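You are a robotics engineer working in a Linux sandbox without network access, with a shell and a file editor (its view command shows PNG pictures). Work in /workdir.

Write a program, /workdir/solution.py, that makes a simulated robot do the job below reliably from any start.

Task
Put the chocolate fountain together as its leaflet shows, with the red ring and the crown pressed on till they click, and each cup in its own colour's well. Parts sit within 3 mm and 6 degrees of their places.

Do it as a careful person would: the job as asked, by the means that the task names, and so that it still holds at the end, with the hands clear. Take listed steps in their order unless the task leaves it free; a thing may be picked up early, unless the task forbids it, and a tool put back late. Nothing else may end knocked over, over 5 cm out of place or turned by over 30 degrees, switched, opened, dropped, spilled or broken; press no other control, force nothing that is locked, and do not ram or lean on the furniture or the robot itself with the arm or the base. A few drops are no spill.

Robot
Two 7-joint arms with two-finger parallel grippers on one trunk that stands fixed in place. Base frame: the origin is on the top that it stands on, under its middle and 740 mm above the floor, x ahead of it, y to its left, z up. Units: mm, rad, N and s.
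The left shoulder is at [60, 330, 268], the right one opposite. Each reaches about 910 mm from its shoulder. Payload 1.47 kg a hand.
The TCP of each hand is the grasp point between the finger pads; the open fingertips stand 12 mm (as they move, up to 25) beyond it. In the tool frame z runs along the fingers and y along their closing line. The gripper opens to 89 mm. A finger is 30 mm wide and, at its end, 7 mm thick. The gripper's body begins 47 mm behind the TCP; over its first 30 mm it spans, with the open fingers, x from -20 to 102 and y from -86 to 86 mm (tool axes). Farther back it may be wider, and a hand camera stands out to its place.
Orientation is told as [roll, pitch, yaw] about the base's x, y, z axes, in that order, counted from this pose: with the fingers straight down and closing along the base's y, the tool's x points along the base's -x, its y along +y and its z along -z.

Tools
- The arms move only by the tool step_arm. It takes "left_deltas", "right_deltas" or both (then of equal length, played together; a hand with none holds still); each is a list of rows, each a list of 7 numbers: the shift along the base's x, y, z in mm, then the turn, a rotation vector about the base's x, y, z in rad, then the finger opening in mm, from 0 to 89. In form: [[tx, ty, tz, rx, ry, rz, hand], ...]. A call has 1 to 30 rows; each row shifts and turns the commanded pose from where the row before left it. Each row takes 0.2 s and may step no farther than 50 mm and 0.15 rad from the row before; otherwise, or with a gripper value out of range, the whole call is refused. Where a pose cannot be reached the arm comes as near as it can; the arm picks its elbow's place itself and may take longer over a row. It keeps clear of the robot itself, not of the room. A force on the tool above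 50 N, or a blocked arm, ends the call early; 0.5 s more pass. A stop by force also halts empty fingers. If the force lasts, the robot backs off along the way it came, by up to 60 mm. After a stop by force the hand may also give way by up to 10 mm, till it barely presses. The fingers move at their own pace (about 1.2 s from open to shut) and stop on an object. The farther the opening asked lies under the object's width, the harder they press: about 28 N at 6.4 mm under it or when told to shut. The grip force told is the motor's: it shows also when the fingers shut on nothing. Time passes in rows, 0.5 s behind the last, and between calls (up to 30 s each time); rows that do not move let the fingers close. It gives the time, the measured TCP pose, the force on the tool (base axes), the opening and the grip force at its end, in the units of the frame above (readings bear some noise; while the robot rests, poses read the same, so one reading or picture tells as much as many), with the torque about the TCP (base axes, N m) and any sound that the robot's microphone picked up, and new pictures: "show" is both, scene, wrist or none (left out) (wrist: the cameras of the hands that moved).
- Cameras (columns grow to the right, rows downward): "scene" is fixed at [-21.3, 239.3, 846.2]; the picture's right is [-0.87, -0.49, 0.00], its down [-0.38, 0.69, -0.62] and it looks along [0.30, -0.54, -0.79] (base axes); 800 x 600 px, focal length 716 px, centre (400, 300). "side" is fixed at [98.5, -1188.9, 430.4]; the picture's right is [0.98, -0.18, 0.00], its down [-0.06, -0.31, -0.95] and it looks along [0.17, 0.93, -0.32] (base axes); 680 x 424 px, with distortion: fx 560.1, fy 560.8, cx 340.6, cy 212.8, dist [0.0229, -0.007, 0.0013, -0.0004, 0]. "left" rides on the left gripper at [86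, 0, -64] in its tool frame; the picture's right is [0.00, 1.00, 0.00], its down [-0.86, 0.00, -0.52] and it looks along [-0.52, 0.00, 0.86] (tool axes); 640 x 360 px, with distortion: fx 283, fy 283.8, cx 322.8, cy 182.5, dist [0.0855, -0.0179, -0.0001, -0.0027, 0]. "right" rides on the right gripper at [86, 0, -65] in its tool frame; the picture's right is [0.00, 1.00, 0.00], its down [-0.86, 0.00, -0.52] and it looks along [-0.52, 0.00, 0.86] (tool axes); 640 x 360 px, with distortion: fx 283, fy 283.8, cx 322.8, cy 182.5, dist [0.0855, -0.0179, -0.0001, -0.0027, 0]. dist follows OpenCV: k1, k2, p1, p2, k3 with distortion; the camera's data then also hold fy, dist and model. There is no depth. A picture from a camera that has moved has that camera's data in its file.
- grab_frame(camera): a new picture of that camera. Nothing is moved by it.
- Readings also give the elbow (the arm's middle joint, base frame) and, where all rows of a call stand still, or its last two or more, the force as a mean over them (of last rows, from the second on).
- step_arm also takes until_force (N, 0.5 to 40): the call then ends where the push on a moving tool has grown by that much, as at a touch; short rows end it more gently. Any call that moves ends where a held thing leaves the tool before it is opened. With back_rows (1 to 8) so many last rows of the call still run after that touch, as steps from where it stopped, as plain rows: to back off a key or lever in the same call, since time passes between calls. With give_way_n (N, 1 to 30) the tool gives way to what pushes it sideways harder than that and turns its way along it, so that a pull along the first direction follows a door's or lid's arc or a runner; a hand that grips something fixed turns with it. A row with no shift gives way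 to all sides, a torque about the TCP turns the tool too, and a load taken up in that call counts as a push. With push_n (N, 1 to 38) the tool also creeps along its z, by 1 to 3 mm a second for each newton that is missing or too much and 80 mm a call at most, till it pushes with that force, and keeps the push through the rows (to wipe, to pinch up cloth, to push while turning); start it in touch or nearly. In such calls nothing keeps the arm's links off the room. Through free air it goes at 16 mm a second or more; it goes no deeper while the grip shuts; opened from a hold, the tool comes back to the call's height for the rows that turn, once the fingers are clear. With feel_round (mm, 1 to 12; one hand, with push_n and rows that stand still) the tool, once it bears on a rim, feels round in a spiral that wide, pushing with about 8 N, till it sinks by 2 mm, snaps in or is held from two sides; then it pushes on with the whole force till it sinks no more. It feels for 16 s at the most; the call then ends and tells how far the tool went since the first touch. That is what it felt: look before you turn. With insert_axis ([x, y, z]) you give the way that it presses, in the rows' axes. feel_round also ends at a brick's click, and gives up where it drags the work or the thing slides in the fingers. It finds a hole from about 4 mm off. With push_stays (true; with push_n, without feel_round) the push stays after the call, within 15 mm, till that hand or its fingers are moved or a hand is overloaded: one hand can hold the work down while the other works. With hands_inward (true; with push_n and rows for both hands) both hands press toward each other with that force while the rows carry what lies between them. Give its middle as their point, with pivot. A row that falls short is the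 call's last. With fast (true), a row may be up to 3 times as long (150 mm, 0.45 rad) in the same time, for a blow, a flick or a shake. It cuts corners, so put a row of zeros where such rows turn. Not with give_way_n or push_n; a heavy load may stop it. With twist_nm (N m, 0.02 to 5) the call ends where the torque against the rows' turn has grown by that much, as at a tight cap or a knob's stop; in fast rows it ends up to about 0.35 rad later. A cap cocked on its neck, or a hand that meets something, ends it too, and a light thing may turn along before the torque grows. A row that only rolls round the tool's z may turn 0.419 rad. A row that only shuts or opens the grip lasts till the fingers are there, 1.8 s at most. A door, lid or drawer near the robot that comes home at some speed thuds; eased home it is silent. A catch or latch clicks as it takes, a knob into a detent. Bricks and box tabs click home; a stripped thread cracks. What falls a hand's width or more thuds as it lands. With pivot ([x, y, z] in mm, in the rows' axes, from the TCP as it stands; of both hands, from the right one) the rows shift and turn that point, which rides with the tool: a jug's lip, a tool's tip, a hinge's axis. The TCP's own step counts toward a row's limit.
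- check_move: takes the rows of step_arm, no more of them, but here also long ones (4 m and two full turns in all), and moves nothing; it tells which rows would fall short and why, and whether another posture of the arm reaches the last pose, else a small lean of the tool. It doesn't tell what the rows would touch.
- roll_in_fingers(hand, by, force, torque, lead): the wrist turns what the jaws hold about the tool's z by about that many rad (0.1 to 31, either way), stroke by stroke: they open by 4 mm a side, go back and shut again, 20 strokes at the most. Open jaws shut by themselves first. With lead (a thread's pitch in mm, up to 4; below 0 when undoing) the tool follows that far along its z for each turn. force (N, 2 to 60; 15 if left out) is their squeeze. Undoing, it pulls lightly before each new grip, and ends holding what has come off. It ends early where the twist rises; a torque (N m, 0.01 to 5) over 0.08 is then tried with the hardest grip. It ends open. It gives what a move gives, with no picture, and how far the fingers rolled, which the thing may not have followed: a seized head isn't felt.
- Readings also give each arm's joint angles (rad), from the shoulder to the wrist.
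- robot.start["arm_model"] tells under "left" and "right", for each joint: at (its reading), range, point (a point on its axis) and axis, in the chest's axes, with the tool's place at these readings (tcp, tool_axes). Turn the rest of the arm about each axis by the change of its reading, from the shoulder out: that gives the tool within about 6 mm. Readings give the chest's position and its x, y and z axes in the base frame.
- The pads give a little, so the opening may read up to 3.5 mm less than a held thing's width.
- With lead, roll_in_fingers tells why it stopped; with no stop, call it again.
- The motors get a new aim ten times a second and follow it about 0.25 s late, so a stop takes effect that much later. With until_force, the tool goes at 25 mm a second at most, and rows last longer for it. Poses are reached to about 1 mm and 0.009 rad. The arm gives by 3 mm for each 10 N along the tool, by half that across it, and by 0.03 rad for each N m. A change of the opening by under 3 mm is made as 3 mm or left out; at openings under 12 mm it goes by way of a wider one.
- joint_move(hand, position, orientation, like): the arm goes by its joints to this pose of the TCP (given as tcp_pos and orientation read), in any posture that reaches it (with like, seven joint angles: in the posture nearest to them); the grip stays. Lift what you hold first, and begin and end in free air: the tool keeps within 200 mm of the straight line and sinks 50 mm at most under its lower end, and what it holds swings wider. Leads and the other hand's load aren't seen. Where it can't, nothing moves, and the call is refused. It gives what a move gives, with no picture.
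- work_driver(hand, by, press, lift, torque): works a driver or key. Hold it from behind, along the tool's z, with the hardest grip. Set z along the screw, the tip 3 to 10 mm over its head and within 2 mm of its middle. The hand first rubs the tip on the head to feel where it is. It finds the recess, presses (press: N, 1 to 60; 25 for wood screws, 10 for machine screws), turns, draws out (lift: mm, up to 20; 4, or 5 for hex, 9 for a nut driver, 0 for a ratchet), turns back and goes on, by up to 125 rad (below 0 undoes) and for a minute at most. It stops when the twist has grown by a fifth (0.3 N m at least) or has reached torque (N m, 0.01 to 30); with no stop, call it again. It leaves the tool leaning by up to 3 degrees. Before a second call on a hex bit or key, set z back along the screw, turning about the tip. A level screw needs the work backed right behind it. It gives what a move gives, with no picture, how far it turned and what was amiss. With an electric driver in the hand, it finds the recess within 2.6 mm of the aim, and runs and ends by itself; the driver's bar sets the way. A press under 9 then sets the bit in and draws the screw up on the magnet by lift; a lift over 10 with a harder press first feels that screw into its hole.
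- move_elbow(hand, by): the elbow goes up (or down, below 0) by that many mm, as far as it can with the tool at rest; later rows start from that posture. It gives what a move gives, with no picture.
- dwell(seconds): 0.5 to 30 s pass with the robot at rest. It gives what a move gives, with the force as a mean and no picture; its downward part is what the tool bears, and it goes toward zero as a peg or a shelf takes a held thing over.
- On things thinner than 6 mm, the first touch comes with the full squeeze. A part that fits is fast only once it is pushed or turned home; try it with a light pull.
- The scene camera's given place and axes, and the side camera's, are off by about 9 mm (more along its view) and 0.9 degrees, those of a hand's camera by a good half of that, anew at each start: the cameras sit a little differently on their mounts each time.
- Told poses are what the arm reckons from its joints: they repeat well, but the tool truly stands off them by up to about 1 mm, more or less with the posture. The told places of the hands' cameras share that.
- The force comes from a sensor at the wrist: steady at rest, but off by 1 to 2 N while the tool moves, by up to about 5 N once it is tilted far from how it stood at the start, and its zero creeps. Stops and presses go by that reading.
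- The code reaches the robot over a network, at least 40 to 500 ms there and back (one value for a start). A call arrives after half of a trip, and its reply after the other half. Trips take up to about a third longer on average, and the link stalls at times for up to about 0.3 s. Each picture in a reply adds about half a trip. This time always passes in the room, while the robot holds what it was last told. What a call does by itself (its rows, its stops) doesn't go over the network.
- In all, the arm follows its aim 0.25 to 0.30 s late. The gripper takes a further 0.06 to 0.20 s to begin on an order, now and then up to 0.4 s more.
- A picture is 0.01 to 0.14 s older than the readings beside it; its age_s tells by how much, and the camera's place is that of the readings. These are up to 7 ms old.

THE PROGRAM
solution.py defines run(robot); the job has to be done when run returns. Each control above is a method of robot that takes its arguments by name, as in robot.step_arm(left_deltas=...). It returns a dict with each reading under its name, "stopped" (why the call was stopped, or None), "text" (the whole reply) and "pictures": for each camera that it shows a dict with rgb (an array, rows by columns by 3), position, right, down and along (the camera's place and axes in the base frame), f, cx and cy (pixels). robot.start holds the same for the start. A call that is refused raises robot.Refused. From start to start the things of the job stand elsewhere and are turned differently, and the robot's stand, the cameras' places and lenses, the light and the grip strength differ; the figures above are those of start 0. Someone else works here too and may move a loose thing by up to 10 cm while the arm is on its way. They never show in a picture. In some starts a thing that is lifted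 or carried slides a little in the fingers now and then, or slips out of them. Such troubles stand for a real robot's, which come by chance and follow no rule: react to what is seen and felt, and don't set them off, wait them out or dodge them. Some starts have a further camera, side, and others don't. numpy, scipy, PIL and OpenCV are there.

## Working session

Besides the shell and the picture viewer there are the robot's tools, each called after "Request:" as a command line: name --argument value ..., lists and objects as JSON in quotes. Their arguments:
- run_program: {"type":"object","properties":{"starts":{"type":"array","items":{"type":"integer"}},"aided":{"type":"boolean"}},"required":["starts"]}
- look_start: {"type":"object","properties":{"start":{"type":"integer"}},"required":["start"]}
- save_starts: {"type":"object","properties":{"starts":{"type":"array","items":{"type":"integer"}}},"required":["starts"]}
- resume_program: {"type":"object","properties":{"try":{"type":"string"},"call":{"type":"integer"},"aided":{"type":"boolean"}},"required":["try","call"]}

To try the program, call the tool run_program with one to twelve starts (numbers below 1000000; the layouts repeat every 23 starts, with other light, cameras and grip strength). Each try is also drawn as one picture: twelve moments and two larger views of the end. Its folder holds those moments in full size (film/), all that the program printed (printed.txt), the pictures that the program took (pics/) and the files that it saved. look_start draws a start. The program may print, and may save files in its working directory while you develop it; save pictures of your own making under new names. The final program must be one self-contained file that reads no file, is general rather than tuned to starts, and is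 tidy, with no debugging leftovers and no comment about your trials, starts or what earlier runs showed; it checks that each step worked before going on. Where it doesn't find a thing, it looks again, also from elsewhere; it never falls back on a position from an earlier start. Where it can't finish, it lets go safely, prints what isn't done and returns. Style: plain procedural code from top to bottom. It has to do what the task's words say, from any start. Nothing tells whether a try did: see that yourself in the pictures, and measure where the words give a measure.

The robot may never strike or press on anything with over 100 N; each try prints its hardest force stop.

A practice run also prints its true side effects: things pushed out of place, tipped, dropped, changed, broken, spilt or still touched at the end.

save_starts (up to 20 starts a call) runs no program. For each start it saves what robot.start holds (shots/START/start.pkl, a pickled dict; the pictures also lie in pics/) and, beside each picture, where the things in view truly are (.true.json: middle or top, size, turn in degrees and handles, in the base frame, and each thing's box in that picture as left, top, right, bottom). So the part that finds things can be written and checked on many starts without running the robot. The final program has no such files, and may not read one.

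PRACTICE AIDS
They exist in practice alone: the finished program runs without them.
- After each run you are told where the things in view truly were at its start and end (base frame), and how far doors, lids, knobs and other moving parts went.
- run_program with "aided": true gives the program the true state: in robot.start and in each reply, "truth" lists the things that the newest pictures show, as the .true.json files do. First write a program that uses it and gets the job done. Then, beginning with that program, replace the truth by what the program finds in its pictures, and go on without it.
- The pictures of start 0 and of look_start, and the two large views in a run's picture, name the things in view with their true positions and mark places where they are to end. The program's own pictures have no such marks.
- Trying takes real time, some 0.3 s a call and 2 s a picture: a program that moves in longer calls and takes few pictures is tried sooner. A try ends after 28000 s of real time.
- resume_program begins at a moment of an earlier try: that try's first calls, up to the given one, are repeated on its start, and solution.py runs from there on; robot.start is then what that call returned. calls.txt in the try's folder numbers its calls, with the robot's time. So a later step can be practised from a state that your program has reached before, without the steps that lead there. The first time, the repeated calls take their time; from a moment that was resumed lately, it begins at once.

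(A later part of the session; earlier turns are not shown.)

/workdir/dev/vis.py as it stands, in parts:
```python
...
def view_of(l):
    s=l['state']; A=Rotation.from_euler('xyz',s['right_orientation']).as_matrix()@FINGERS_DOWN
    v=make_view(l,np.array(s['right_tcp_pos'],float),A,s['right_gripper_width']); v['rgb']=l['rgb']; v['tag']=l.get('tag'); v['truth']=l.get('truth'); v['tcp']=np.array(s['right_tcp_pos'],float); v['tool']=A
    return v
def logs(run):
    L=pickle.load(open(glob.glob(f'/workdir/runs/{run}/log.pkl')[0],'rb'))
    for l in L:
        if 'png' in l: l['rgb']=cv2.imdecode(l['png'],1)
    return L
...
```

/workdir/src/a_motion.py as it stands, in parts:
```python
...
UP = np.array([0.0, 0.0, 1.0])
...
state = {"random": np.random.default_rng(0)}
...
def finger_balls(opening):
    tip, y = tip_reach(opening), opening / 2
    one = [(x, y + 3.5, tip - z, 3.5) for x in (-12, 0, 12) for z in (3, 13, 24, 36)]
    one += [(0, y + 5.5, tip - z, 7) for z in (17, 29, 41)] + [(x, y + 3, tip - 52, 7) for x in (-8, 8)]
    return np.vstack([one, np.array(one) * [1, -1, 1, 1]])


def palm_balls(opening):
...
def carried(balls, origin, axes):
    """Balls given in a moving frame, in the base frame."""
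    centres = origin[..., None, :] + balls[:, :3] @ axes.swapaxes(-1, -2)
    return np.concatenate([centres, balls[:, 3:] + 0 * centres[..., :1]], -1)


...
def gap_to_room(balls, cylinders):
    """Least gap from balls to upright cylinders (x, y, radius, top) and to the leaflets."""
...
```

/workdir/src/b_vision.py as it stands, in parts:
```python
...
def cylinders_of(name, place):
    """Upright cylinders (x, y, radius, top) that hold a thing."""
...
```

Request:
run_program --starts '[2000,2002,2004,2011,1000,1003,104,111]' --aided true

```text
start 2000: the program ran to its end; ended at 1621 s after 740 calls; force stops 0; side effects: none; picture: runs/025_start2000/film.png
truly, at the start (base frame, mm): fountain base middle [269.0, -374.0, 44.0], turned -91.0 degrees; fountain bowl middle [86.0, -130.0, 14.0], turned -95.0 degrees; fountain auger middle [301.0, -638.0, 61.0], turned -92.0 degrees; fountain tower middle [364.0, -533.0, 68.0], turned -116.0 degrees; large fountain tier middle [166.0, -534.0, 14.0], turned -91.0 degrees; medium fountain tier middle [360.0, -220.0, 14.0], turned -90.0 degrees; small fountain tier middle [521.0, -173.0, 14.0], turned -149.0 degrees; topping cup middle [259.0, -569.0, 17.0], turned -175.0 degrees; topping cup middle [240.0, -650.0, 17.0], turned -13.0 degrees; topping cup middle [270.0, -250.0, 17.0], turned -82.0 degrees; sealing ring middle [215.0, -42.0, 5.0], turned 100.0 degrees; fountain crown middle [410.0, -337.0, 12.0], turned 20.0 degrees; feeder flower middle [356.0, 12.0, 5.0], turned -39.0 degrees; bee guard middle [412.0, 20.0, 7.0], turned -90.0 degrees; feeder flower middle [355.0, 72.0, 5.0], turned -56.0 degrees; perch ring middle [230.0, 80.0, 12.0], turned -90.0 degrees
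truly, at the end (base frame, mm): fountain base middle [269.0, -374.0, 44.0], turned -91.0 degrees; fountain bowl middle [86.0, -130.0, 14.0], turned -95.0 degrees; fountain auger middle [301.0, -638.0, 61.0], turned -92.0 degrees; fountain tower middle [364.0, -533.0, 68.0], turned -116.0 degrees; large fountain tier middle [166.0, -534.0, 14.0], turned -91.0 degrees; medium fountain tier middle [360.0, -220.0, 14.0], turned -90.0 degrees; small fountain tier middle [521.0, -173.0, 14.0], turned -149.0 degrees; topping cup middle [224.0, -312.0, 27.0], turned 155.0 degrees; topping cup middle [202.0, -373.0, 27.0], turned 69.0 degrees; topping cup middle [223.0, -433.0, 27.0], turned 108.0 degrees; sealing ring middle [215.0, -42.0, 5.0], turned 100.0 degrees; fountain crown middle [410.0, -337.0, 12.0], turned 20.0 degrees; ant moat middle [350.0, 355.0, 11.0], turned -90.0 degrees; feeder leaflet middle [584.0, 360.0, 133.0], turned -90.0 degrees; feeder basin middle [245.0, 250.0, 12.0], turned -90.0 degrees; fountain leaflet middle [584.0, -480.0, 133.0], turned -90.0 degrees
truly, parts that move: spinner crank turns from 0 (shut) to 360 (open) degrees: 0 at the start, 0 to 0 on the way, 0 at the end
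The pink cup is not upright; turning it
The yellow cup is not upright; turning it
The teal cup is not upright; turning it
The pink cup was not taken; trying again
The teal cup is not upright; turning it
The pink cup is not upright; turning it
The yellow cup was not taken; trying again
The yellow cup is not upright; turning it
The teal cup is not upright; turning it
The teal cup is not upright; turning it
Not done: bowl, ring, auger, tower, large tier, medium tier, small tier, crown

start 2002: the program ran to its end; ended at 2977 s after 1215 calls; force stops 0; side effects: fountain cup pink on the floor; fountain cup yellow on the floor; picture: runs/025_start2002/film.png
truly, at the start (base frame, mm): fountain base middle [258.0, -75.0, 44.0], turned -176.0 degrees; fountain bowl middle [92.0, 149.0, 14.0], turned -100.0 degrees; fountain auger middle [368.0, -330.0, 61.0], turned -73.0 degrees; fountain tower middle [454.0, -269.0, 68.0], turned -15.0 degrees; large fountain tier middle [237.0, -283.0, 14.0], turned 55.0 degrees; medium fountain tier middle [434.0, 120.0, 14.0], turned -38.0 degrees; small fountain tier middle [432.0, -24.0, 14.0], turned -118.0 degrees; topping cup middle [449.0, -345.0, 17.0], turned 127.0 degrees; topping cup middle [493.0, -181.0, 17.0], turned -114.0 degrees; topping cup middle [407.0, -191.0, 17.0], turned -2.0 degrees; sealing ring middle [555.0, 141.0, 5.0], turned 100.0 degrees; fountain crown middle [455.0, -115.0, 12.0], turned -90.0 degrees; spinner crank middle [764.0, 50.0, 288.0], turned to 0.0 degrees (shut 0.0, open 360.0); fountain leaflet middle [637.0, -171.0, 133.0], turned -91.0 degrees; feeder flower middle [406.0, 312.0, 5.0], turned -39.0 degrees; lid middle [770.0, 230.0, 354.0], turned 170.0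 degrees
truly, at the end (base frame, mm): fountain base middle [258.0, -75.0, 44.0], turned -176.0 degrees; fountain bowl middle [92.0, 149.0, 14.0], turned -100.0 degrees; fountain auger middle [368.0, -330.0, 61.0], turned -73.0 degrees; fountain tower middle [454.0, -269.0, 68.0], turned -15.0 degrees; large fountain tier middle [237.0, -283.0, 14.0], turned 55.0 degrees; medium fountain tier middle [434.0, 120.0, 14.0], turned -38.0 degrees; small fountain tier middle [432.0, -24.0, 14.0], turned -118.0 degrees; topping cup middle [1171.0, -669.0, -721.0], turned -140.0 degrees; topping cup middle [413.0, -627.0, -721.0], turned 146.0 degrees; topping cup middle [195.0, -34.0, 27.0], turned -73.0 degrees; sealing ring middle [555.0, 141.0, 5.0], turned 100.0 degrees; fountain crown middle [455.0, -115.0, 12.0], turned -90.0 degrees; perch ring middle [280.0, 380.0, 12.0], turned -90.0 degrees; feeder flower middle [405.0, 433.0, 5.0], turned -73.0 degrees; feeder basin middle [295.0, 550.0, 12.0], turned -90.0 degrees; feeder flower middle [405.0, 372.0, 5.0], turned -56.0 degrees
truly, parts that move: spinner crank turns from 0 (shut) to 360 (open) degrees: 0 at the start, 0 to 0 on the way, 0 at the end
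The pink cup is not upright; turning it
The yellow cup is not upright; turning it
The teal cup is not upright; turning it
The pink cup was not taken; trying again
The teal cup is not upright; turning it
The pink cup was not taken; trying again
The pink cup was not taken; trying again
The pink cup was not taken; trying again
The pink cup was not taken; trying again
The pink cup was not taken; trying again
The pink cup was not taken; trying again
The yellow cup was not taken; trying again
The yellow cup was not taken; trying again
The teal cup is not upright; turning it
Not done: bowl, ring, auger, tower, large tier, medium tier, small tier, crown, pink cup, yellow cup

start 2004: the program ran to its end; ended at 1054 s after 554 calls; force stops 0; side effects: none; picture: runs/025_start2004/film.png
truly, at the start (base frame, mm): fountain base middle [231.0, -309.0, 44.0], turned -98.0 degrees; fountain bowl middle [182.0, -90.0, 14.0], turned -152.0 degrees; fountain auger middle [352.0, -549.0, 61.0], turned -109.0 degrees; fountain tower middle [232.0, -617.0, 68.0], turned -94.0 degrees; large fountain tier middle [134.0, -503.0, 14.0], turned -65.0 degrees; medium fountain tier middle [345.0, -146.0, 14.0], turned 3.0 degrees; small fountain tier middle [395.0, -260.0, 14.0], turned -92.0 degrees; topping cup middle [420.0, -573.0, 17.0], turned 148.0 degrees; topping cup middle [318.0, -460.0, 17.0], turned -90.0 degrees; topping cup middle [503.0, -140.0, 17.0], turned -81.0 degrees; sealing ring middle [359.0, -6.0, 5.0], turned 81.0 degrees; fountain crown middle [405.0, -381.0, 12.0], turned 51.0 degrees; salad oil bottle middle [720.0, -20.0, 259.0], turned 170.0 degrees; lid middle [720.0, -20.0, 354.0], turned 170.0 degrees; bee guard middle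 [412.0, 70.0, 7.0], turned -90.0 degrees; feeder flower middle [356.0, 62.0, 5.0], turned -39.0 degrees
truly, at the end (base frame, mm): fountain base middle [231.0, -309.0, 44.0], turned -98.0 degrees; fountain bowl middle [182.0, -90.0, 14.0], turned -152.0 degrees; fountain auger middle [352.0, -549.0, 61.0], turned -109.0 degrees; fountain tower middle [232.0, -617.0, 68.0], turned -94.0 degrees; large fountain tier middle [134.0, -503.0, 14.0], turned -65.0 degrees; medium fountain tier middle [345.0, -146.0, 14.0], turned 3.0 degrees; small fountain tier middle [395.0, -260.0, 14.0], turned -92.0 degrees; topping cup middle [195.0, -244.0, 27.0], turned -18.0 degrees; topping cup middle [165.0, -299.0, 27.0], turned -93.0 degrees; topping cup middle [178.0, -363.0, 27.0], turned 38.0 degrees; sealing ring middle [359.0, -6.0, 5.0], turned 81.0 degrees; fountain crown middle [405.0, -381.0, 12.0], turned 51.0 degrees; ant moat middle [350.0, 405.0, 11.0], turned -90.0 degrees; feeder basin middle [245.0, 300.0, 12.0], turned -90.0 degrees; feeder leaflet middle [584.0, 410.0, 133.0], turned -90.0 degrees; feeder flower middle [355.0, 244.0, 5.0], turned -90.0 degrees
truly, parts that move: spinner crank turns from 0 (shut) to 360 (open) degrees: 0 at the start, 0 to 0 on the way, 0 at the end
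The pink cup is not upright; turning it
The yellow cup is not upright; turning it
The teal cup is not upright; turning it
The pink cup was not taken; trying again
The teal cup is not upright; turning it
The pink cup was not taken; trying again
The pink cup is not upright; turning it
The yellow cup is not upright; turning it
Not done: bowl, ring, auger, tower, large tier, medium tier, small tier, crown

start 2011: the program ran to its end; ended at 957 s after 520 calls; force stops 0; side effects: none; picture: runs/025_start2011/film.png
truly, at the start (base frame, mm): fountain base middle [223.0, -287.0, 44.0], turned -87.0 degrees; fountain bowl middle [235.0, -91.0, 14.0], turned 87.0 degrees; fountain auger middle [310.0, -528.0, 61.0], turned -82.0 degrees; fountain tower middle [391.0, -549.0, 68.0], turned -168.0 degrees; large fountain tier middle [189.0, -558.0, 14.0], turned 134.0 degrees; medium fountain tier middle [364.0, -115.0, 14.0], turned -89.0 degrees; small fountain tier middle [409.0, -253.0, 14.0], turned 90.0 degrees; topping cup middle [82.0, -422.0, 17.0], turned 8.0 degrees; topping cup middle [412.0, -472.0, 17.0], turned 63.0 degrees; topping cup middle [265.0, -414.0, 17.0], turned -85.0 degrees; sealing ring middle [511.0, -124.0, 5.0], turned -115.0 degrees; fountain crown middle [400.0, -372.0, 12.0], turned -158.0 degrees; lid middle [720.0, -20.0, 354.0], turned 170.0 degrees; salad oil bottle middle [720.0, -20.0, 259.0], turned 170.0 degrees; spinner crank middle [714.0, -200.0, 288.0], turned to 0.0 degrees (shut 0.0, open 360.0); bee guard middle [412.0, 70.0, 7.0], turned -90.0 degrees
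truly, at the end (base frame, mm): fountain base middle [223.0, -287.0, 44.0], turned -87.0 degrees; fountain bowl middle [235.0, -91.0, 14.0], turned 87.0 degrees; fountain auger middle [310.0, -528.0, 61.0], turned -82.0 degrees; fountain tower middle [391.0, -549.0, 68.0], turned -168.0 degrees; large fountain tier middle [189.0, -558.0, 14.0], turned 134.0 degrees; medium fountain tier middle [364.0, -115.0, 14.0], turned -89.0 degrees; small fountain tier middle [409.0, -253.0, 14.0], turned 90.0 degrees; topping cup middle [175.0, -228.0, 27.0], turned -171.0 degrees; topping cup middle [156.0, -290.0, 27.0], turned 19.0 degrees; topping cup middle [181.0, -349.0, 27.0], turned -26.0 degrees; sealing ring middle [511.0, -124.0, 5.0], turned -115.0 degrees; fountain crown middle [400.0, -372.0, 12.0], turned -158.0 degrees; feeder basin middle [245.0, 300.0, 12.0], turned -90.0 degrees; feeder leaflet middle [584.0, 410.0, 133.0], turned -90.0 degrees; feeder flower middle [355.0, 244.0, 5.0], turned -90.0 degrees; bee guard middle [412.0, 235.0, 7.0], turned -90.0 degrees
truly, parts that move: spinner crank turns from 0 (shut) to 360 (open) degrees: 0 at the start, 0 to 0 on the way, 0 at the end
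The pink cup is not upright; turning it
The yellow cup is not upright; turning it
The teal cup is not upright; turning it
The pink cup is not upright; turning it
The teal cup is not upright; turning it
The yellow cup was not taken; trying again
The yellow cup is not upright; turning it
Not done: bowl, ring, auger, tower, large tier, medium tier, small tier, crown

start 1000: the program ran to its end; ended at 433 s after 215 calls; force stops 0; side effects: none; picture: runs/025_start1000/film.png
truly, at the start (base frame, mm): fountain base middle [245.0, -400.0, 44.0], turned -85.0 degrees; fountain bowl middle [98.0, -183.0, 14.0], turned 75.0 degrees; fountain auger middle [339.0, -669.0, 61.0], turned -67.0 degrees; fountain tower middle [114.0, -641.0, 68.0], turned -180.0 degrees; large fountain tier middle [7.0, -520.0, 14.0], turned -89.0 degrees; medium fountain tier middle [266.0, -223.0, 14.0], turned -99.0 degrees; small fountain tier middle [452.0, -161.0, 14.0], turned 62.0 degrees; topping cup middle [387.0, -411.0, 17.0], turned 66.0 degrees; topping cup middle [364.0, -597.0, 17.0], turned -10.0 degrees; topping cup middle [387.0, -506.0, 17.0], turned 91.0 degrees; sealing ring middle [276.0, -98.0, 5.0], turned 135.0 degrees; fountain crown middle [257.0, -575.0, 12.0], turned -28.0 degrees; lid middle [670.0, -70.0, 354.0], turned 170.0 degrees; salad oil bottle middle [670.0, -70.0, 259.0], turned 170.0 degrees; spinner crank middle [664.0, -250.0, 288.0], turned to 0.0 degrees (shut 0.0, open 360.0); lettuce leaf middle [720.0, 35.0, 172.0], turned 5.0 degrees
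truly, at the end (base frame, mm): fountain base middle [245.0, -400.0, 44.0], turned -85.0 degrees; fountain bowl middle [98.0, -183.0, 14.0], turned 75.0 degrees; fountain auger middle [285.0, -521.0, 12.0], turned -64.0 degrees; fountain tower middle [151.0, -597.0, 68.0], turned 116.0 degrees; large fountain tier middle [7.0, -520.0, 14.0], turned -89.0 degrees; medium fountain tier middle [266.0, -223.0, 14.0], turned -99.0 degrees; small fountain tier middle [452.0, -161.0, 14.0], turned 62.0 degrees; topping cup middle [387.0, -411.0, 17.0], turned 66.0 degrees; topping cup middle [349.0, -598.0, 17.0], turned -19.0 degrees; topping cup middle [387.0, -506.0, 17.0], turned 91.0 degrees; sealing ring middle [276.0, -98.0, 5.0], turned 135.0 degrees; fountain crown middle [256.0, -576.0, 12.0], turned -28.0 degrees; fountain leaflet middle [534.0, -480.0, 133.0], turned -90.0 degrees; ant moat middle [300.0, 355.0, 11.0], turned -90.0 degrees; feeder leaflet middle [534.0, 360.0, 133.0], turned -90.0 degrees; feeder basin middle [195.0, 250.0, 12.0], turned -90.0 degrees
truly, parts that move: spinner crank turns from 0 (shut) to 360 (open) degrees: 0 at the start, 0 to 0 on the way, 0 at the end
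The tower is not upright; turning it
The auger was not taken; trying again
Not done: bowl, ring, auger, tower, large tier, medium tier, small tier, crown, pink cup, yellow cup, teal cup

start 1003: the program ran to its end; ended at 314 s after 165 calls; force stops 0; side effects: fountain auger on the floor; fountain tower on the floor; picture: runs/025_start1003/film.png
truly, at the start (base frame, mm): fountain base middle [303.0, -131.0, 44.0], turned -93.0 degrees; fountain bowl middle [184.0, 86.0, 14.0], turned -58.0 degrees; fountain auger middle [369.0, -445.0, 61.0], turned -93.0 degrees; fountain tower middle [458.0, -273.0, 68.0], turned 1.0 degrees; large fountain tier middle [260.0, -377.0, 14.0], turned 56.0 degrees; medium fountain tier middle [433.0, 49.0, 14.0], turned -8.0 degrees; small fountain tier middle [461.0, -86.0, 14.0], turned -117.0 degrees; topping cup middle [477.0, -405.0, 17.0], turned -16.0 degrees; topping cup middle [377.0, -313.0, 17.0], turned 132.0 degrees; topping cup middle [98.0, -143.0, 17.0], turned 53.0 degrees; sealing ring middle [517.0, 152.0, 5.0], turned -40.0 degrees; fountain crown middle [469.0, -187.0, 12.0], turned 92.0 degrees; spinner crank middle [764.0, -50.0, 288.0], turned to 0.0 degrees (shut 0.0, open 360.0); feeder flower middle [406.0, 212.0, 5.0], turned -39.0 degrees; bee guard middle [462.0, 220.0, 7.0], turned -90.0 degrees; fountain leaflet middle [634.0, -280.0, 133.0], turned -90.0 degrees
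truly, at the end (base frame, mm): fountain base middle [303.0, -131.0, 44.0], turned -93.0 degrees; fountain bowl middle [184.0, 86.0, 14.0], turned -58.0 degrees; fountain auger middle [365.0, -708.0, -728.0], turned -80.0 degrees; fountain tower middle [478.0, -505.0, -715.0], turned -67.0 degrees; large fountain tier middle [260.0, -377.0, 14.0], turned 56.0 degrees; medium fountain tier middle [433.0, 49.0, 14.0], turned -8.0 degrees; small fountain tier middle [461.0, -86.0, 14.0], turned -117.0 degrees; topping cup middle [477.0, -405.0, 17.0], turned -16.0 degrees; topping cup middle [390.0, -289.0, 17.0], turned 122.0 degrees; topping cup middle [98.0, -143.0, 17.0], turned 53.0 degrees; sealing ring middle [517.0, 152.0, 5.0], turned -40.0 degrees; fountain crown middle [469.0, -187.0, 12.0], turned 92.0 degrees; feeder basin middle [295.0, 450.0, 12.0], turned -90.0 degrees; feeder flower middle [405.0, 394.0, 5.0], turned -90.0 degrees; perch ring middle [280.0, 280.0, 12.0], turned -90.0 degrees; feeder flower middle [405.0, 333.0, 5.0], turned -73.0 degrees
truly, parts that move: spinner crank turns from 0 (shut) to 360 (open) degrees: 0 at the start, 0 to 0 on the way, 0 at the end
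Not done: bowl, ring, auger, tower, large tier, medium tier, small tier, crown, pink cup, yellow cup, teal cup

start 104: the program ran to its end; ended at 1074 s after 695 calls; force stops 0; side effects: none; picture: runs/025_start104/film.png
truly, at the start (base frame, mm): fountain base middle [240.0, -328.0, 44.0], turned -84.0 degrees; fountain bowl middle [174.0, -132.0, 14.0], turned 7.0 degrees; fountain auger middle [314.0, -622.0, 61.0], turned -76.0 degrees; fountain tower middle [411.0, -496.0, 68.0], turned 28.0 degrees; large fountain tier middle [164.0, -494.0, 14.0], turned -84.0 degrees; medium fountain tier middle [458.0, -125.0, 14.0], turned 161.0 degrees; small fountain tier middle [422.0, -264.0, 14.0], turned -79.0 degrees; topping cup middle [400.0, -580.0, 17.0], turned 92.0 degrees; topping cup middle [342.0, -179.0, 17.0], turned 131.0 degrees; topping cup middle [274.0, -486.0, 17.0], turned -133.0 degrees; sealing ring middle [326.0, -8.0, 5.0], turned -122.0 degrees; fountain crown middle [422.0, -407.0, 12.0], turned 169.0 degrees; lid middle [720.0, -20.0, 354.0], turned 170.0 degrees; salad oil bottle middle [720.0, -20.0, 259.0], turned 170.0 degrees; fountain leaflet middle [584.0, -430.0, 133.0], turned -90.0 degrees; spinner crank middle [714.0, -200.0, 288.0], turned to 0.0 degrees (shut 0.0, open 360.0)
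truly, at the end (base frame, mm): fountain base middle [281.0, -339.0, 44.0], turned -81.0 degrees; fountain bowl middle [307.0, -335.0, 64.0], turned -43.0 degrees; fountain auger middle [308.0, -335.0, 137.0], turned -21.0 degrees; fountain tower middle [307.0, -335.0, 122.0], turned 28.0 degrees; large fountain tier middle [307.0, -335.0, 108.0], turned -77.0 degrees; medium fountain tier middle [307.0, -334.0, 138.0], turned 88.0 degrees; small fountain tier middle [308.0, -335.0, 166.0], turned -102.0 degrees; topping cup middle [227.0, -286.0, 27.0], turned 133.0 degrees; topping cup middle [215.0, -349.0, 27.0], turned 59.0 degrees; topping cup middle [245.0, -405.0, 27.0], turned -102.0 degrees; sealing ring middle [307.0, -335.0, 72.0], turned 164.0 degrees; fountain crown middle [307.0, -335.0, 194.0], turned 166.0 degrees; ant moat middle [350.0, 405.0, 11.0], turned -90.0 degrees; fountain leaflet middle [584.0, -430.0, 133.0], turned -90.0 degrees; feeder basin middle [245.0, 300.0, 12.0], turned -90.0 degrees; feeder leaflet middle [584.0, 410.0, 133.0], turned -90.0 degrees
truly, parts that move: spinner crank turns from 0 (shut) to 360 (open) degrees: 0 at the start, 0 to 0 on the way, 0 at the end
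The bowl left the fingers
All parts are seen in their places

start 111: the program ran to its end; ended at 1150 s after 588 calls; force stops 0; side effects: none; picture: runs/025_start111/film.png
truly, at the start (base frame, mm): fountain base middle [248.0, -320.0, 44.0], turned -90.0 degrees; fountain bowl middle [47.0, -176.0, 14.0], turned 41.0 degrees; fountain auger middle [296.0, -534.0, 61.0], turned -106.0 degrees; fountain tower middle [399.0, -544.0, 68.0], turned 108.0 degrees; large fountain tier middle [142.0, -504.0, 14.0], turned 164.0 degrees; medium fountain tier middle [359.0, -167.0, 14.0], turned -1.0 degrees; small fountain tier middle [471.0, -129.0, 14.0], turned 116.0 degrees; topping cup middle [323.0, -611.0, 17.0], turned -163.0 degrees; topping cup middle [301.0, -466.0, 17.0], turned 141.0 degrees; topping cup middle [234.0, -608.0, 17.0], turned 167.0 degrees; sealing ring middle [249.0, -140.0, 5.0], turned 89.0 degrees; fountain crown middle [419.0, -409.0, 12.0], turned -120.0 degrees; lid middle [720.0, -20.0, 354.0], turned 170.0 degrees; salad oil bottle middle [720.0, -20.0, 259.0], turned 170.0 degrees; spinner crank middle [714.0, -200.0, 288.0], turned to 0.0 degrees (shut 0.0, open 360.0); bee guard middle [412.0, 70.0, 7.0], turned -90.0 degrees
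truly, at the end (base frame, mm): fountain base middle [282.0, -320.0, 44.0], turned -91.0 degrees; fountain bowl middle [309.0, -320.0, 64.0], turned -33.0 degrees; fountain auger middle [309.0, -320.0, 137.0], turned -32.0 degrees; fountain tower middle [310.0, -320.0, 122.0], turned 130.0 degrees; large fountain tier middle [311.0, -320.0, 108.0], turned -152.0 degrees; medium fountain tier middle [311.0, -319.0, 138.0], turned -59.0 degrees; small fountain tier middle [311.0, -320.0, 166.0], turned 97.0 degrees; topping cup middle [239.0, -258.0, 27.0], turned -124.0 degrees; topping cup middle [216.0, -318.0, 27.0], turned -99.0 degrees; topping cup middle [236.0, -379.0, 27.0], turned -173.0 degrees; sealing ring middle [310.0, -320.0, 72.0], turned 29.0 degrees; fountain crown middle [310.0, -320.0, 194.0], turned -82.0 degrees; fountain leaflet middle [584.0, -430.0, 133.0], turned -90.0 degrees; feeder basin middle [245.0, 300.0, 12.0], turned -90.0 degrees; feeder leaflet middle [584.0, 410.0, 133.0], turned -90.0 degrees; feeder flower middle [355.0, 244.0, 5.0], turned -90.0 degrees
truly, parts that move: spinner crank turns from 0 (shut) to 360 (open) degrees: 0 at the start, 0 to 0 on the way, 0 at the end
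All parts are seen in their places
```

```bash
cd /workdir
for s in 2002 2004; do echo == $s; sed 's/\[(0.*)\]//' runs/025_start$s/notes.txt | grep -v -E "study|fountain|lowered|pressed|held 0.[6-9]" | sed -E 's/ survey ([0-9]+) .*/ survey \1/; s/(ri|me|sm|cr|la|bo|to|au) -?[0-9]+,-?[0-9]+ 0\.[0-9]+ ?//g; s/ +/ /g' | cut -c1-130 | head -$([ $s = 2002 ] && echo 62 || echo 50) | tail -n +3; done
```

```text
== 2002
 14 108 turning pink cup True [450.5 -344.1 34.0] [0.0 0.0 -1.0]
 14 108 pink cup lying lean -0.80 9.60
 15 120 seen 0.98 [-1.7 -1.1 0.0]
 16 129 seen 0.96 [-0.2 0.1 0.0]
 17 135 held 0.00 [0.0 -0.8 0.0] 0.00 37.20
 17 144 carried True False 2.50 [] None
 19 159 put down [390.4 -450.6 9.0]
 19 163 turning yellow cup True [494.5 -180.3 34.0] [0.0 0.0 -1.0]
 19 163 yellow cup lying lean -0.80 9.60
 20 177 seen 0.99 [-1.8 0.9 0.0]
 21 187 seen 0.99 [-0.4 -0.3 0.0]
 22 205 carried True False 2.50 [] None
 23 207 held 0.00 [0.0 0.0 0.0] 0.00 37.50
 24 210 held 0.00 [0.0 0.0 0.0] 0.00 37.50
 24 218 put down [290.5 -500.5 9.5]
 24 221 turning teal cup True [407.2 -190.0 34.0] [0.0 0.0 -1.0]
 24 221 teal cup lying lean -0.80 9.60
 25 232 seen 0.97 [-0.8 0.1 0.0]
 26 240 seen 0.98 [-0.2 0.2 0.0]
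 27 253 held 0.00 [-0.0 0.9 0.0] -0.00 37.50
 27 262 carried True False 2.50 [] None
 28 264 held 1.00 [-1.0 -1.2 1.7] 0.04 37.50
 29 276 put down [360.0 -210.0 20.7]
 41 340 survey 12
 41 340 te 354,-241 0.88 LYING pi 322,-45 0.52 LYING
 41 340 turning pink cup False [321.7 -45.1 20.0] [-0.3 1.0 0.0]
 41 340 pink cup lying lean -0.80 6.70
 42 387 seen 0.54 [-4.9 2.3 0.0]
 43 397 seen 0.54 [-0.7 0.6 0.0]
 43 402 blocked [318.0 -41.8 28.8]
 43 404 turning teal cup False [353.9 -240.6 20.0] [0.3 0.9 0.0]
 43 404 teal cup lying lean -0.80 10.00
 44 414 seen 0.83 [-1.6 0.4 0.0]
 45 424 seen 0.87 [0.2 -0.0 0.0]
 58 505 survey 12
 58 505 te 406,-150 0.97 LYING 
 70 605 survey 12
 70 605 te 406,-151 0.93 LYING pi 323,-39 0.57 LYING
 85 711 survey 12
 85 711 te 394,-158 0.71 INVERTED pi 320,-36 0.54 LYING ye -70,-331 0.46 LYING
 88 758 pink cup lying lean -0.80 4.02
 89 775 seen 0.52 [1.4 -3.4 0.0]
 90 783 seen 0.54 [-0.5 -1.2 0.0]
 90 789 blocked [322.2 -39.9 25.2]
102 859 survey 12
102 859 te 406,-151 0.94 LYING pi 321,-36 0.55 LYING
105 907 pink cup lying lean -0.80 5.05
106 924 seen 0.52 [-0.1 -3.7 0.0]
107 934 seen 0.51 [-3.1 -2.4 0.0]
107 940 blocked [322.3 -39.7 24.3]
119 1007 survey 12
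119 1007 te 406,-150 0.95 LYING pi 318,-34 0.52 LYING
122 1054 pink cup lying lean -0.65 2.95
123 1069 seen 0.53 [1.6 -2.3 0.0]
124 1079 seen 0.48 [-0.8 0.5 0.0]
124 1084 blocked [319.7 -36.7 28.0]
136 1147 survey 12
136 1147 te 406,-150 0.98 LYING pi 318,-36 0.56 LYING
139 1194 pink cup lying lean -0.80 3.10
140 1209 seen 0.56 [0.7 -4.4 0.0]
== 2004
 14 103 turning pink cup True [422.7 -574.3 34.0] [0.0 0.0 -1.0]
 14 103 pink cup lying lean -0.80 9.60
 15 115 seen 0.99 [-1.2 -0.2 0.0]
 16 121 seen 0.97 [-0.3 -0.0 0.0]
 17 126 held 0.00 [0.0 0.0 0.0] 0.00 37.20
 17 134 carried True False 2.50 [] None
 18 138 held 0.00 [0.0 0.0 0.0] -0.00 37.20
 19 148 put down [270.1 -529.8 19.5]
 19 152 turning yellow cup True [320.1 -460.2 34.0] [0.0 0.0 -1.0]
 19 152 yellow cup lying lean -0.80 9.60
 20 160 seen 0.99 [-0.5 -0.0 0.0]
 21 168 seen 0.99 [-0.2 -0.3 0.0]
 22 184 carried True False 2.50 [] None
 24 194 put down [320.5 -440.1 20.1]
 24 197 turning teal cup True [505.6 -141.4 34.0] [0.0 0.0 -1.0]
 24 197 teal cup lying lean -0.80 9.60
 25 209 seen 0.88 [-4.1 -0.6 0.0]
 26 218 seen 0.95 [2.6 0.9 0.0]
 27 225 held 0.00 [0.0 0.0 0.0] 0.00 36.40
 27 234 carried True False 2.50 [] None
 28 235 held 0.00 [0.0 0.0 0.0] -0.00 36.40
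 29 238 held 0.00 [0.0 0.0 0.0] -0.00 36.40
 29 242 put down [299.9 -59.6 19.5]
 41 303 survey 12
 41 303 te 274,-40 0.87 LYING pi 266,-560 0.87 LYING ye 318,-450 0.72 INVERTED 
 41 303 turning pink cup True [277.5 -527.9 20.0] [-0.3 -0.9 -0.0]
 41 303 turning teal cup False [273.8 -40.1 20.0] [0.9 -0.5 0.0]
 41 303 teal cup lying lean -0.80 10.00
 42 341 seen 0.81 [-0.4 -0.3 0.0]
 43 347 seen 0.84 [-0.2 0.1 0.0]
 44 366 carried True False 2.42 [] None
 46 377 put down [300.5 -59.1 4.0]
 58 435 survey 12
 58 435 te 302,-60 0.96 pi 278,-528 0.85 LYING ye 318,-450 0.71 INVERTED 
 70 521 survey 12
 70 521 te 302,-60 0.96 pi 266,-560 0.86 LYING ye 319,-450 0.73 INVERTED 
 73 564 pink cup lying lean -0.80 10.00
 74 577 seen 0.83 [-1.2 0.2 0.0]
 75 586 seen 0.86 [-0.6 -0.1 0.0]
 76 605 carried True False 2.42 [] None
 77 606 held 0.44 [-0.0 0.5 0.0] 0.00 38.40
 78 614 put down [270.7 -529.9 4.6]
 90 672 survey 12
 90 672 pi 273,-528 0.96 te 303,-60 0.96 ye 310,-465 0.94 LYING 
 93 722 pink cup lean 0.70 10.00
 94 740 seen 0.99 [-0.7 0.1 0.0]
 95 748 seen 0.95 [-0.0 0.1 0.0]
 96 763 carried True True 13.14 None
```

```bash
cd /workdir && tail -12 runs/025_start1000/notes.txt | cut -c1-230; grep -h STOP runs/025_*/notes.txt | cut -c1-200
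```

```text
 39  375    seen 0.69 [0.1 0.2 1.6]
 40  383    held 0.66 [0.0 -0.3 -0.0] 0.00 40.90
 40  392    carried True False 77.37 [] None
 41  394    held 0.69 [-1.1 -2.7 -0.2] 0.01 40.90
 42  399    held 0.72 [0.0 0.9 0.0] -0.00 40.90
 42  405    put down [150.4 -598.4 0.1]
 42  408 lying auger [340.4 -497.5 13.0] [-90.4 -42.7 0.0]
 42  408 auger lying lean -1.00 3.40
 43  416    seen 0.70 [0.1 1.2 0.0]
 44  425    seen 0.69 [0.1 0.0 0.0]
 44  427    blocked [340.7 -496.5 20.0]
 44  430 end rss 223 cpu 118.50
```

```bash
cd /workdir/dev && python3 - <<'E'
from vis import *
import c_job as C
L=logs('025_start1000'); ims=[]
for k in (43,44):
    state.update(L[k]['mem']); v=view_of(L[k]); ims.append(v['rgb'])
s=L[44]['state']; tcp=np.array(s['right_tcp_pos']); A=v['tool']; print('tcp',tcp,'tool z',A[:,2].round(2),'x',A[:,0].round(2),s['right_force'],s['right_joint angles'])
for dz in (0,-13,-20):
    t=tcp+dz*UP; w=41.6
    p,f=carried(palm_balls(w),t,A),carried(finger_balls(w),t,A)
    print(dz,'palm low %.1f fingers low %.1f'%((p[:,2]-p[:,3]).min(),(f[:,2]-f[:,3]).min()),{n:(round(float(gap_to_room(f,cylinders_of(n,pl))),1),round(float(gap_to_room(p,cylinders_of(n,pl))),1)) for n,pl in {**state['loose'],'base':state['base']}.items() if gap_to_room(np.vstack([p,f]),cylinders_of(n,pl))<25})
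print({t['name']:t['centre'] for t in L[44]['truth'] if 'cup' in t['name'] or 'crown' in t['name'] or 'tower' in t['name']},{n:p[0].round() for n,p in state['loose'].items() if 'cup' in n or n in('crown','tower')})
L2=logs('025_start2002'); ims+= [L2[k]['rgb'] for k in (17,19)]
cv2.imwrite('/tmp/a.png',cv2.cvtColor(np.vstack([np.hstack(ims[:2]),np.hstack(ims[2:])]),cv2.COLOR_RGB2BGR))
E
```

```text
tcp [ 268.  -531.5   52.5] tool z [ 0.48  0.24 -0.84] x [0.76 0.37 0.54] [-0.2, -0.4, 0.2] [0.099, -0.611, -1.424, 2.939, -0.101, 0.401, -1.62]
0 palm low 69.7 fingers low 25.0 {'crown': (6.0, 45.7)}
-13 palm low 56.7 fingers low 12.0 {'crown': (-0.1, 32.7)}
-20 palm low 49.7 fingers low 5.0 {'crown': (-1.3, 25.7)}
{'fountain tower': [151.0, -597.0, 68.0], 'topping cup': [387.0, -506.0, 17.0], 'fountain crown': [257.0, -575.0, 12.0]} {'yellow cup': array([ 350., -600.,    0.]), 'pink cup': array([ 388., -413.,    0.]), 'teal cup': array([ 388., -508.,    0.]), 'crown': array([ 257., -577.,    0.])}
```

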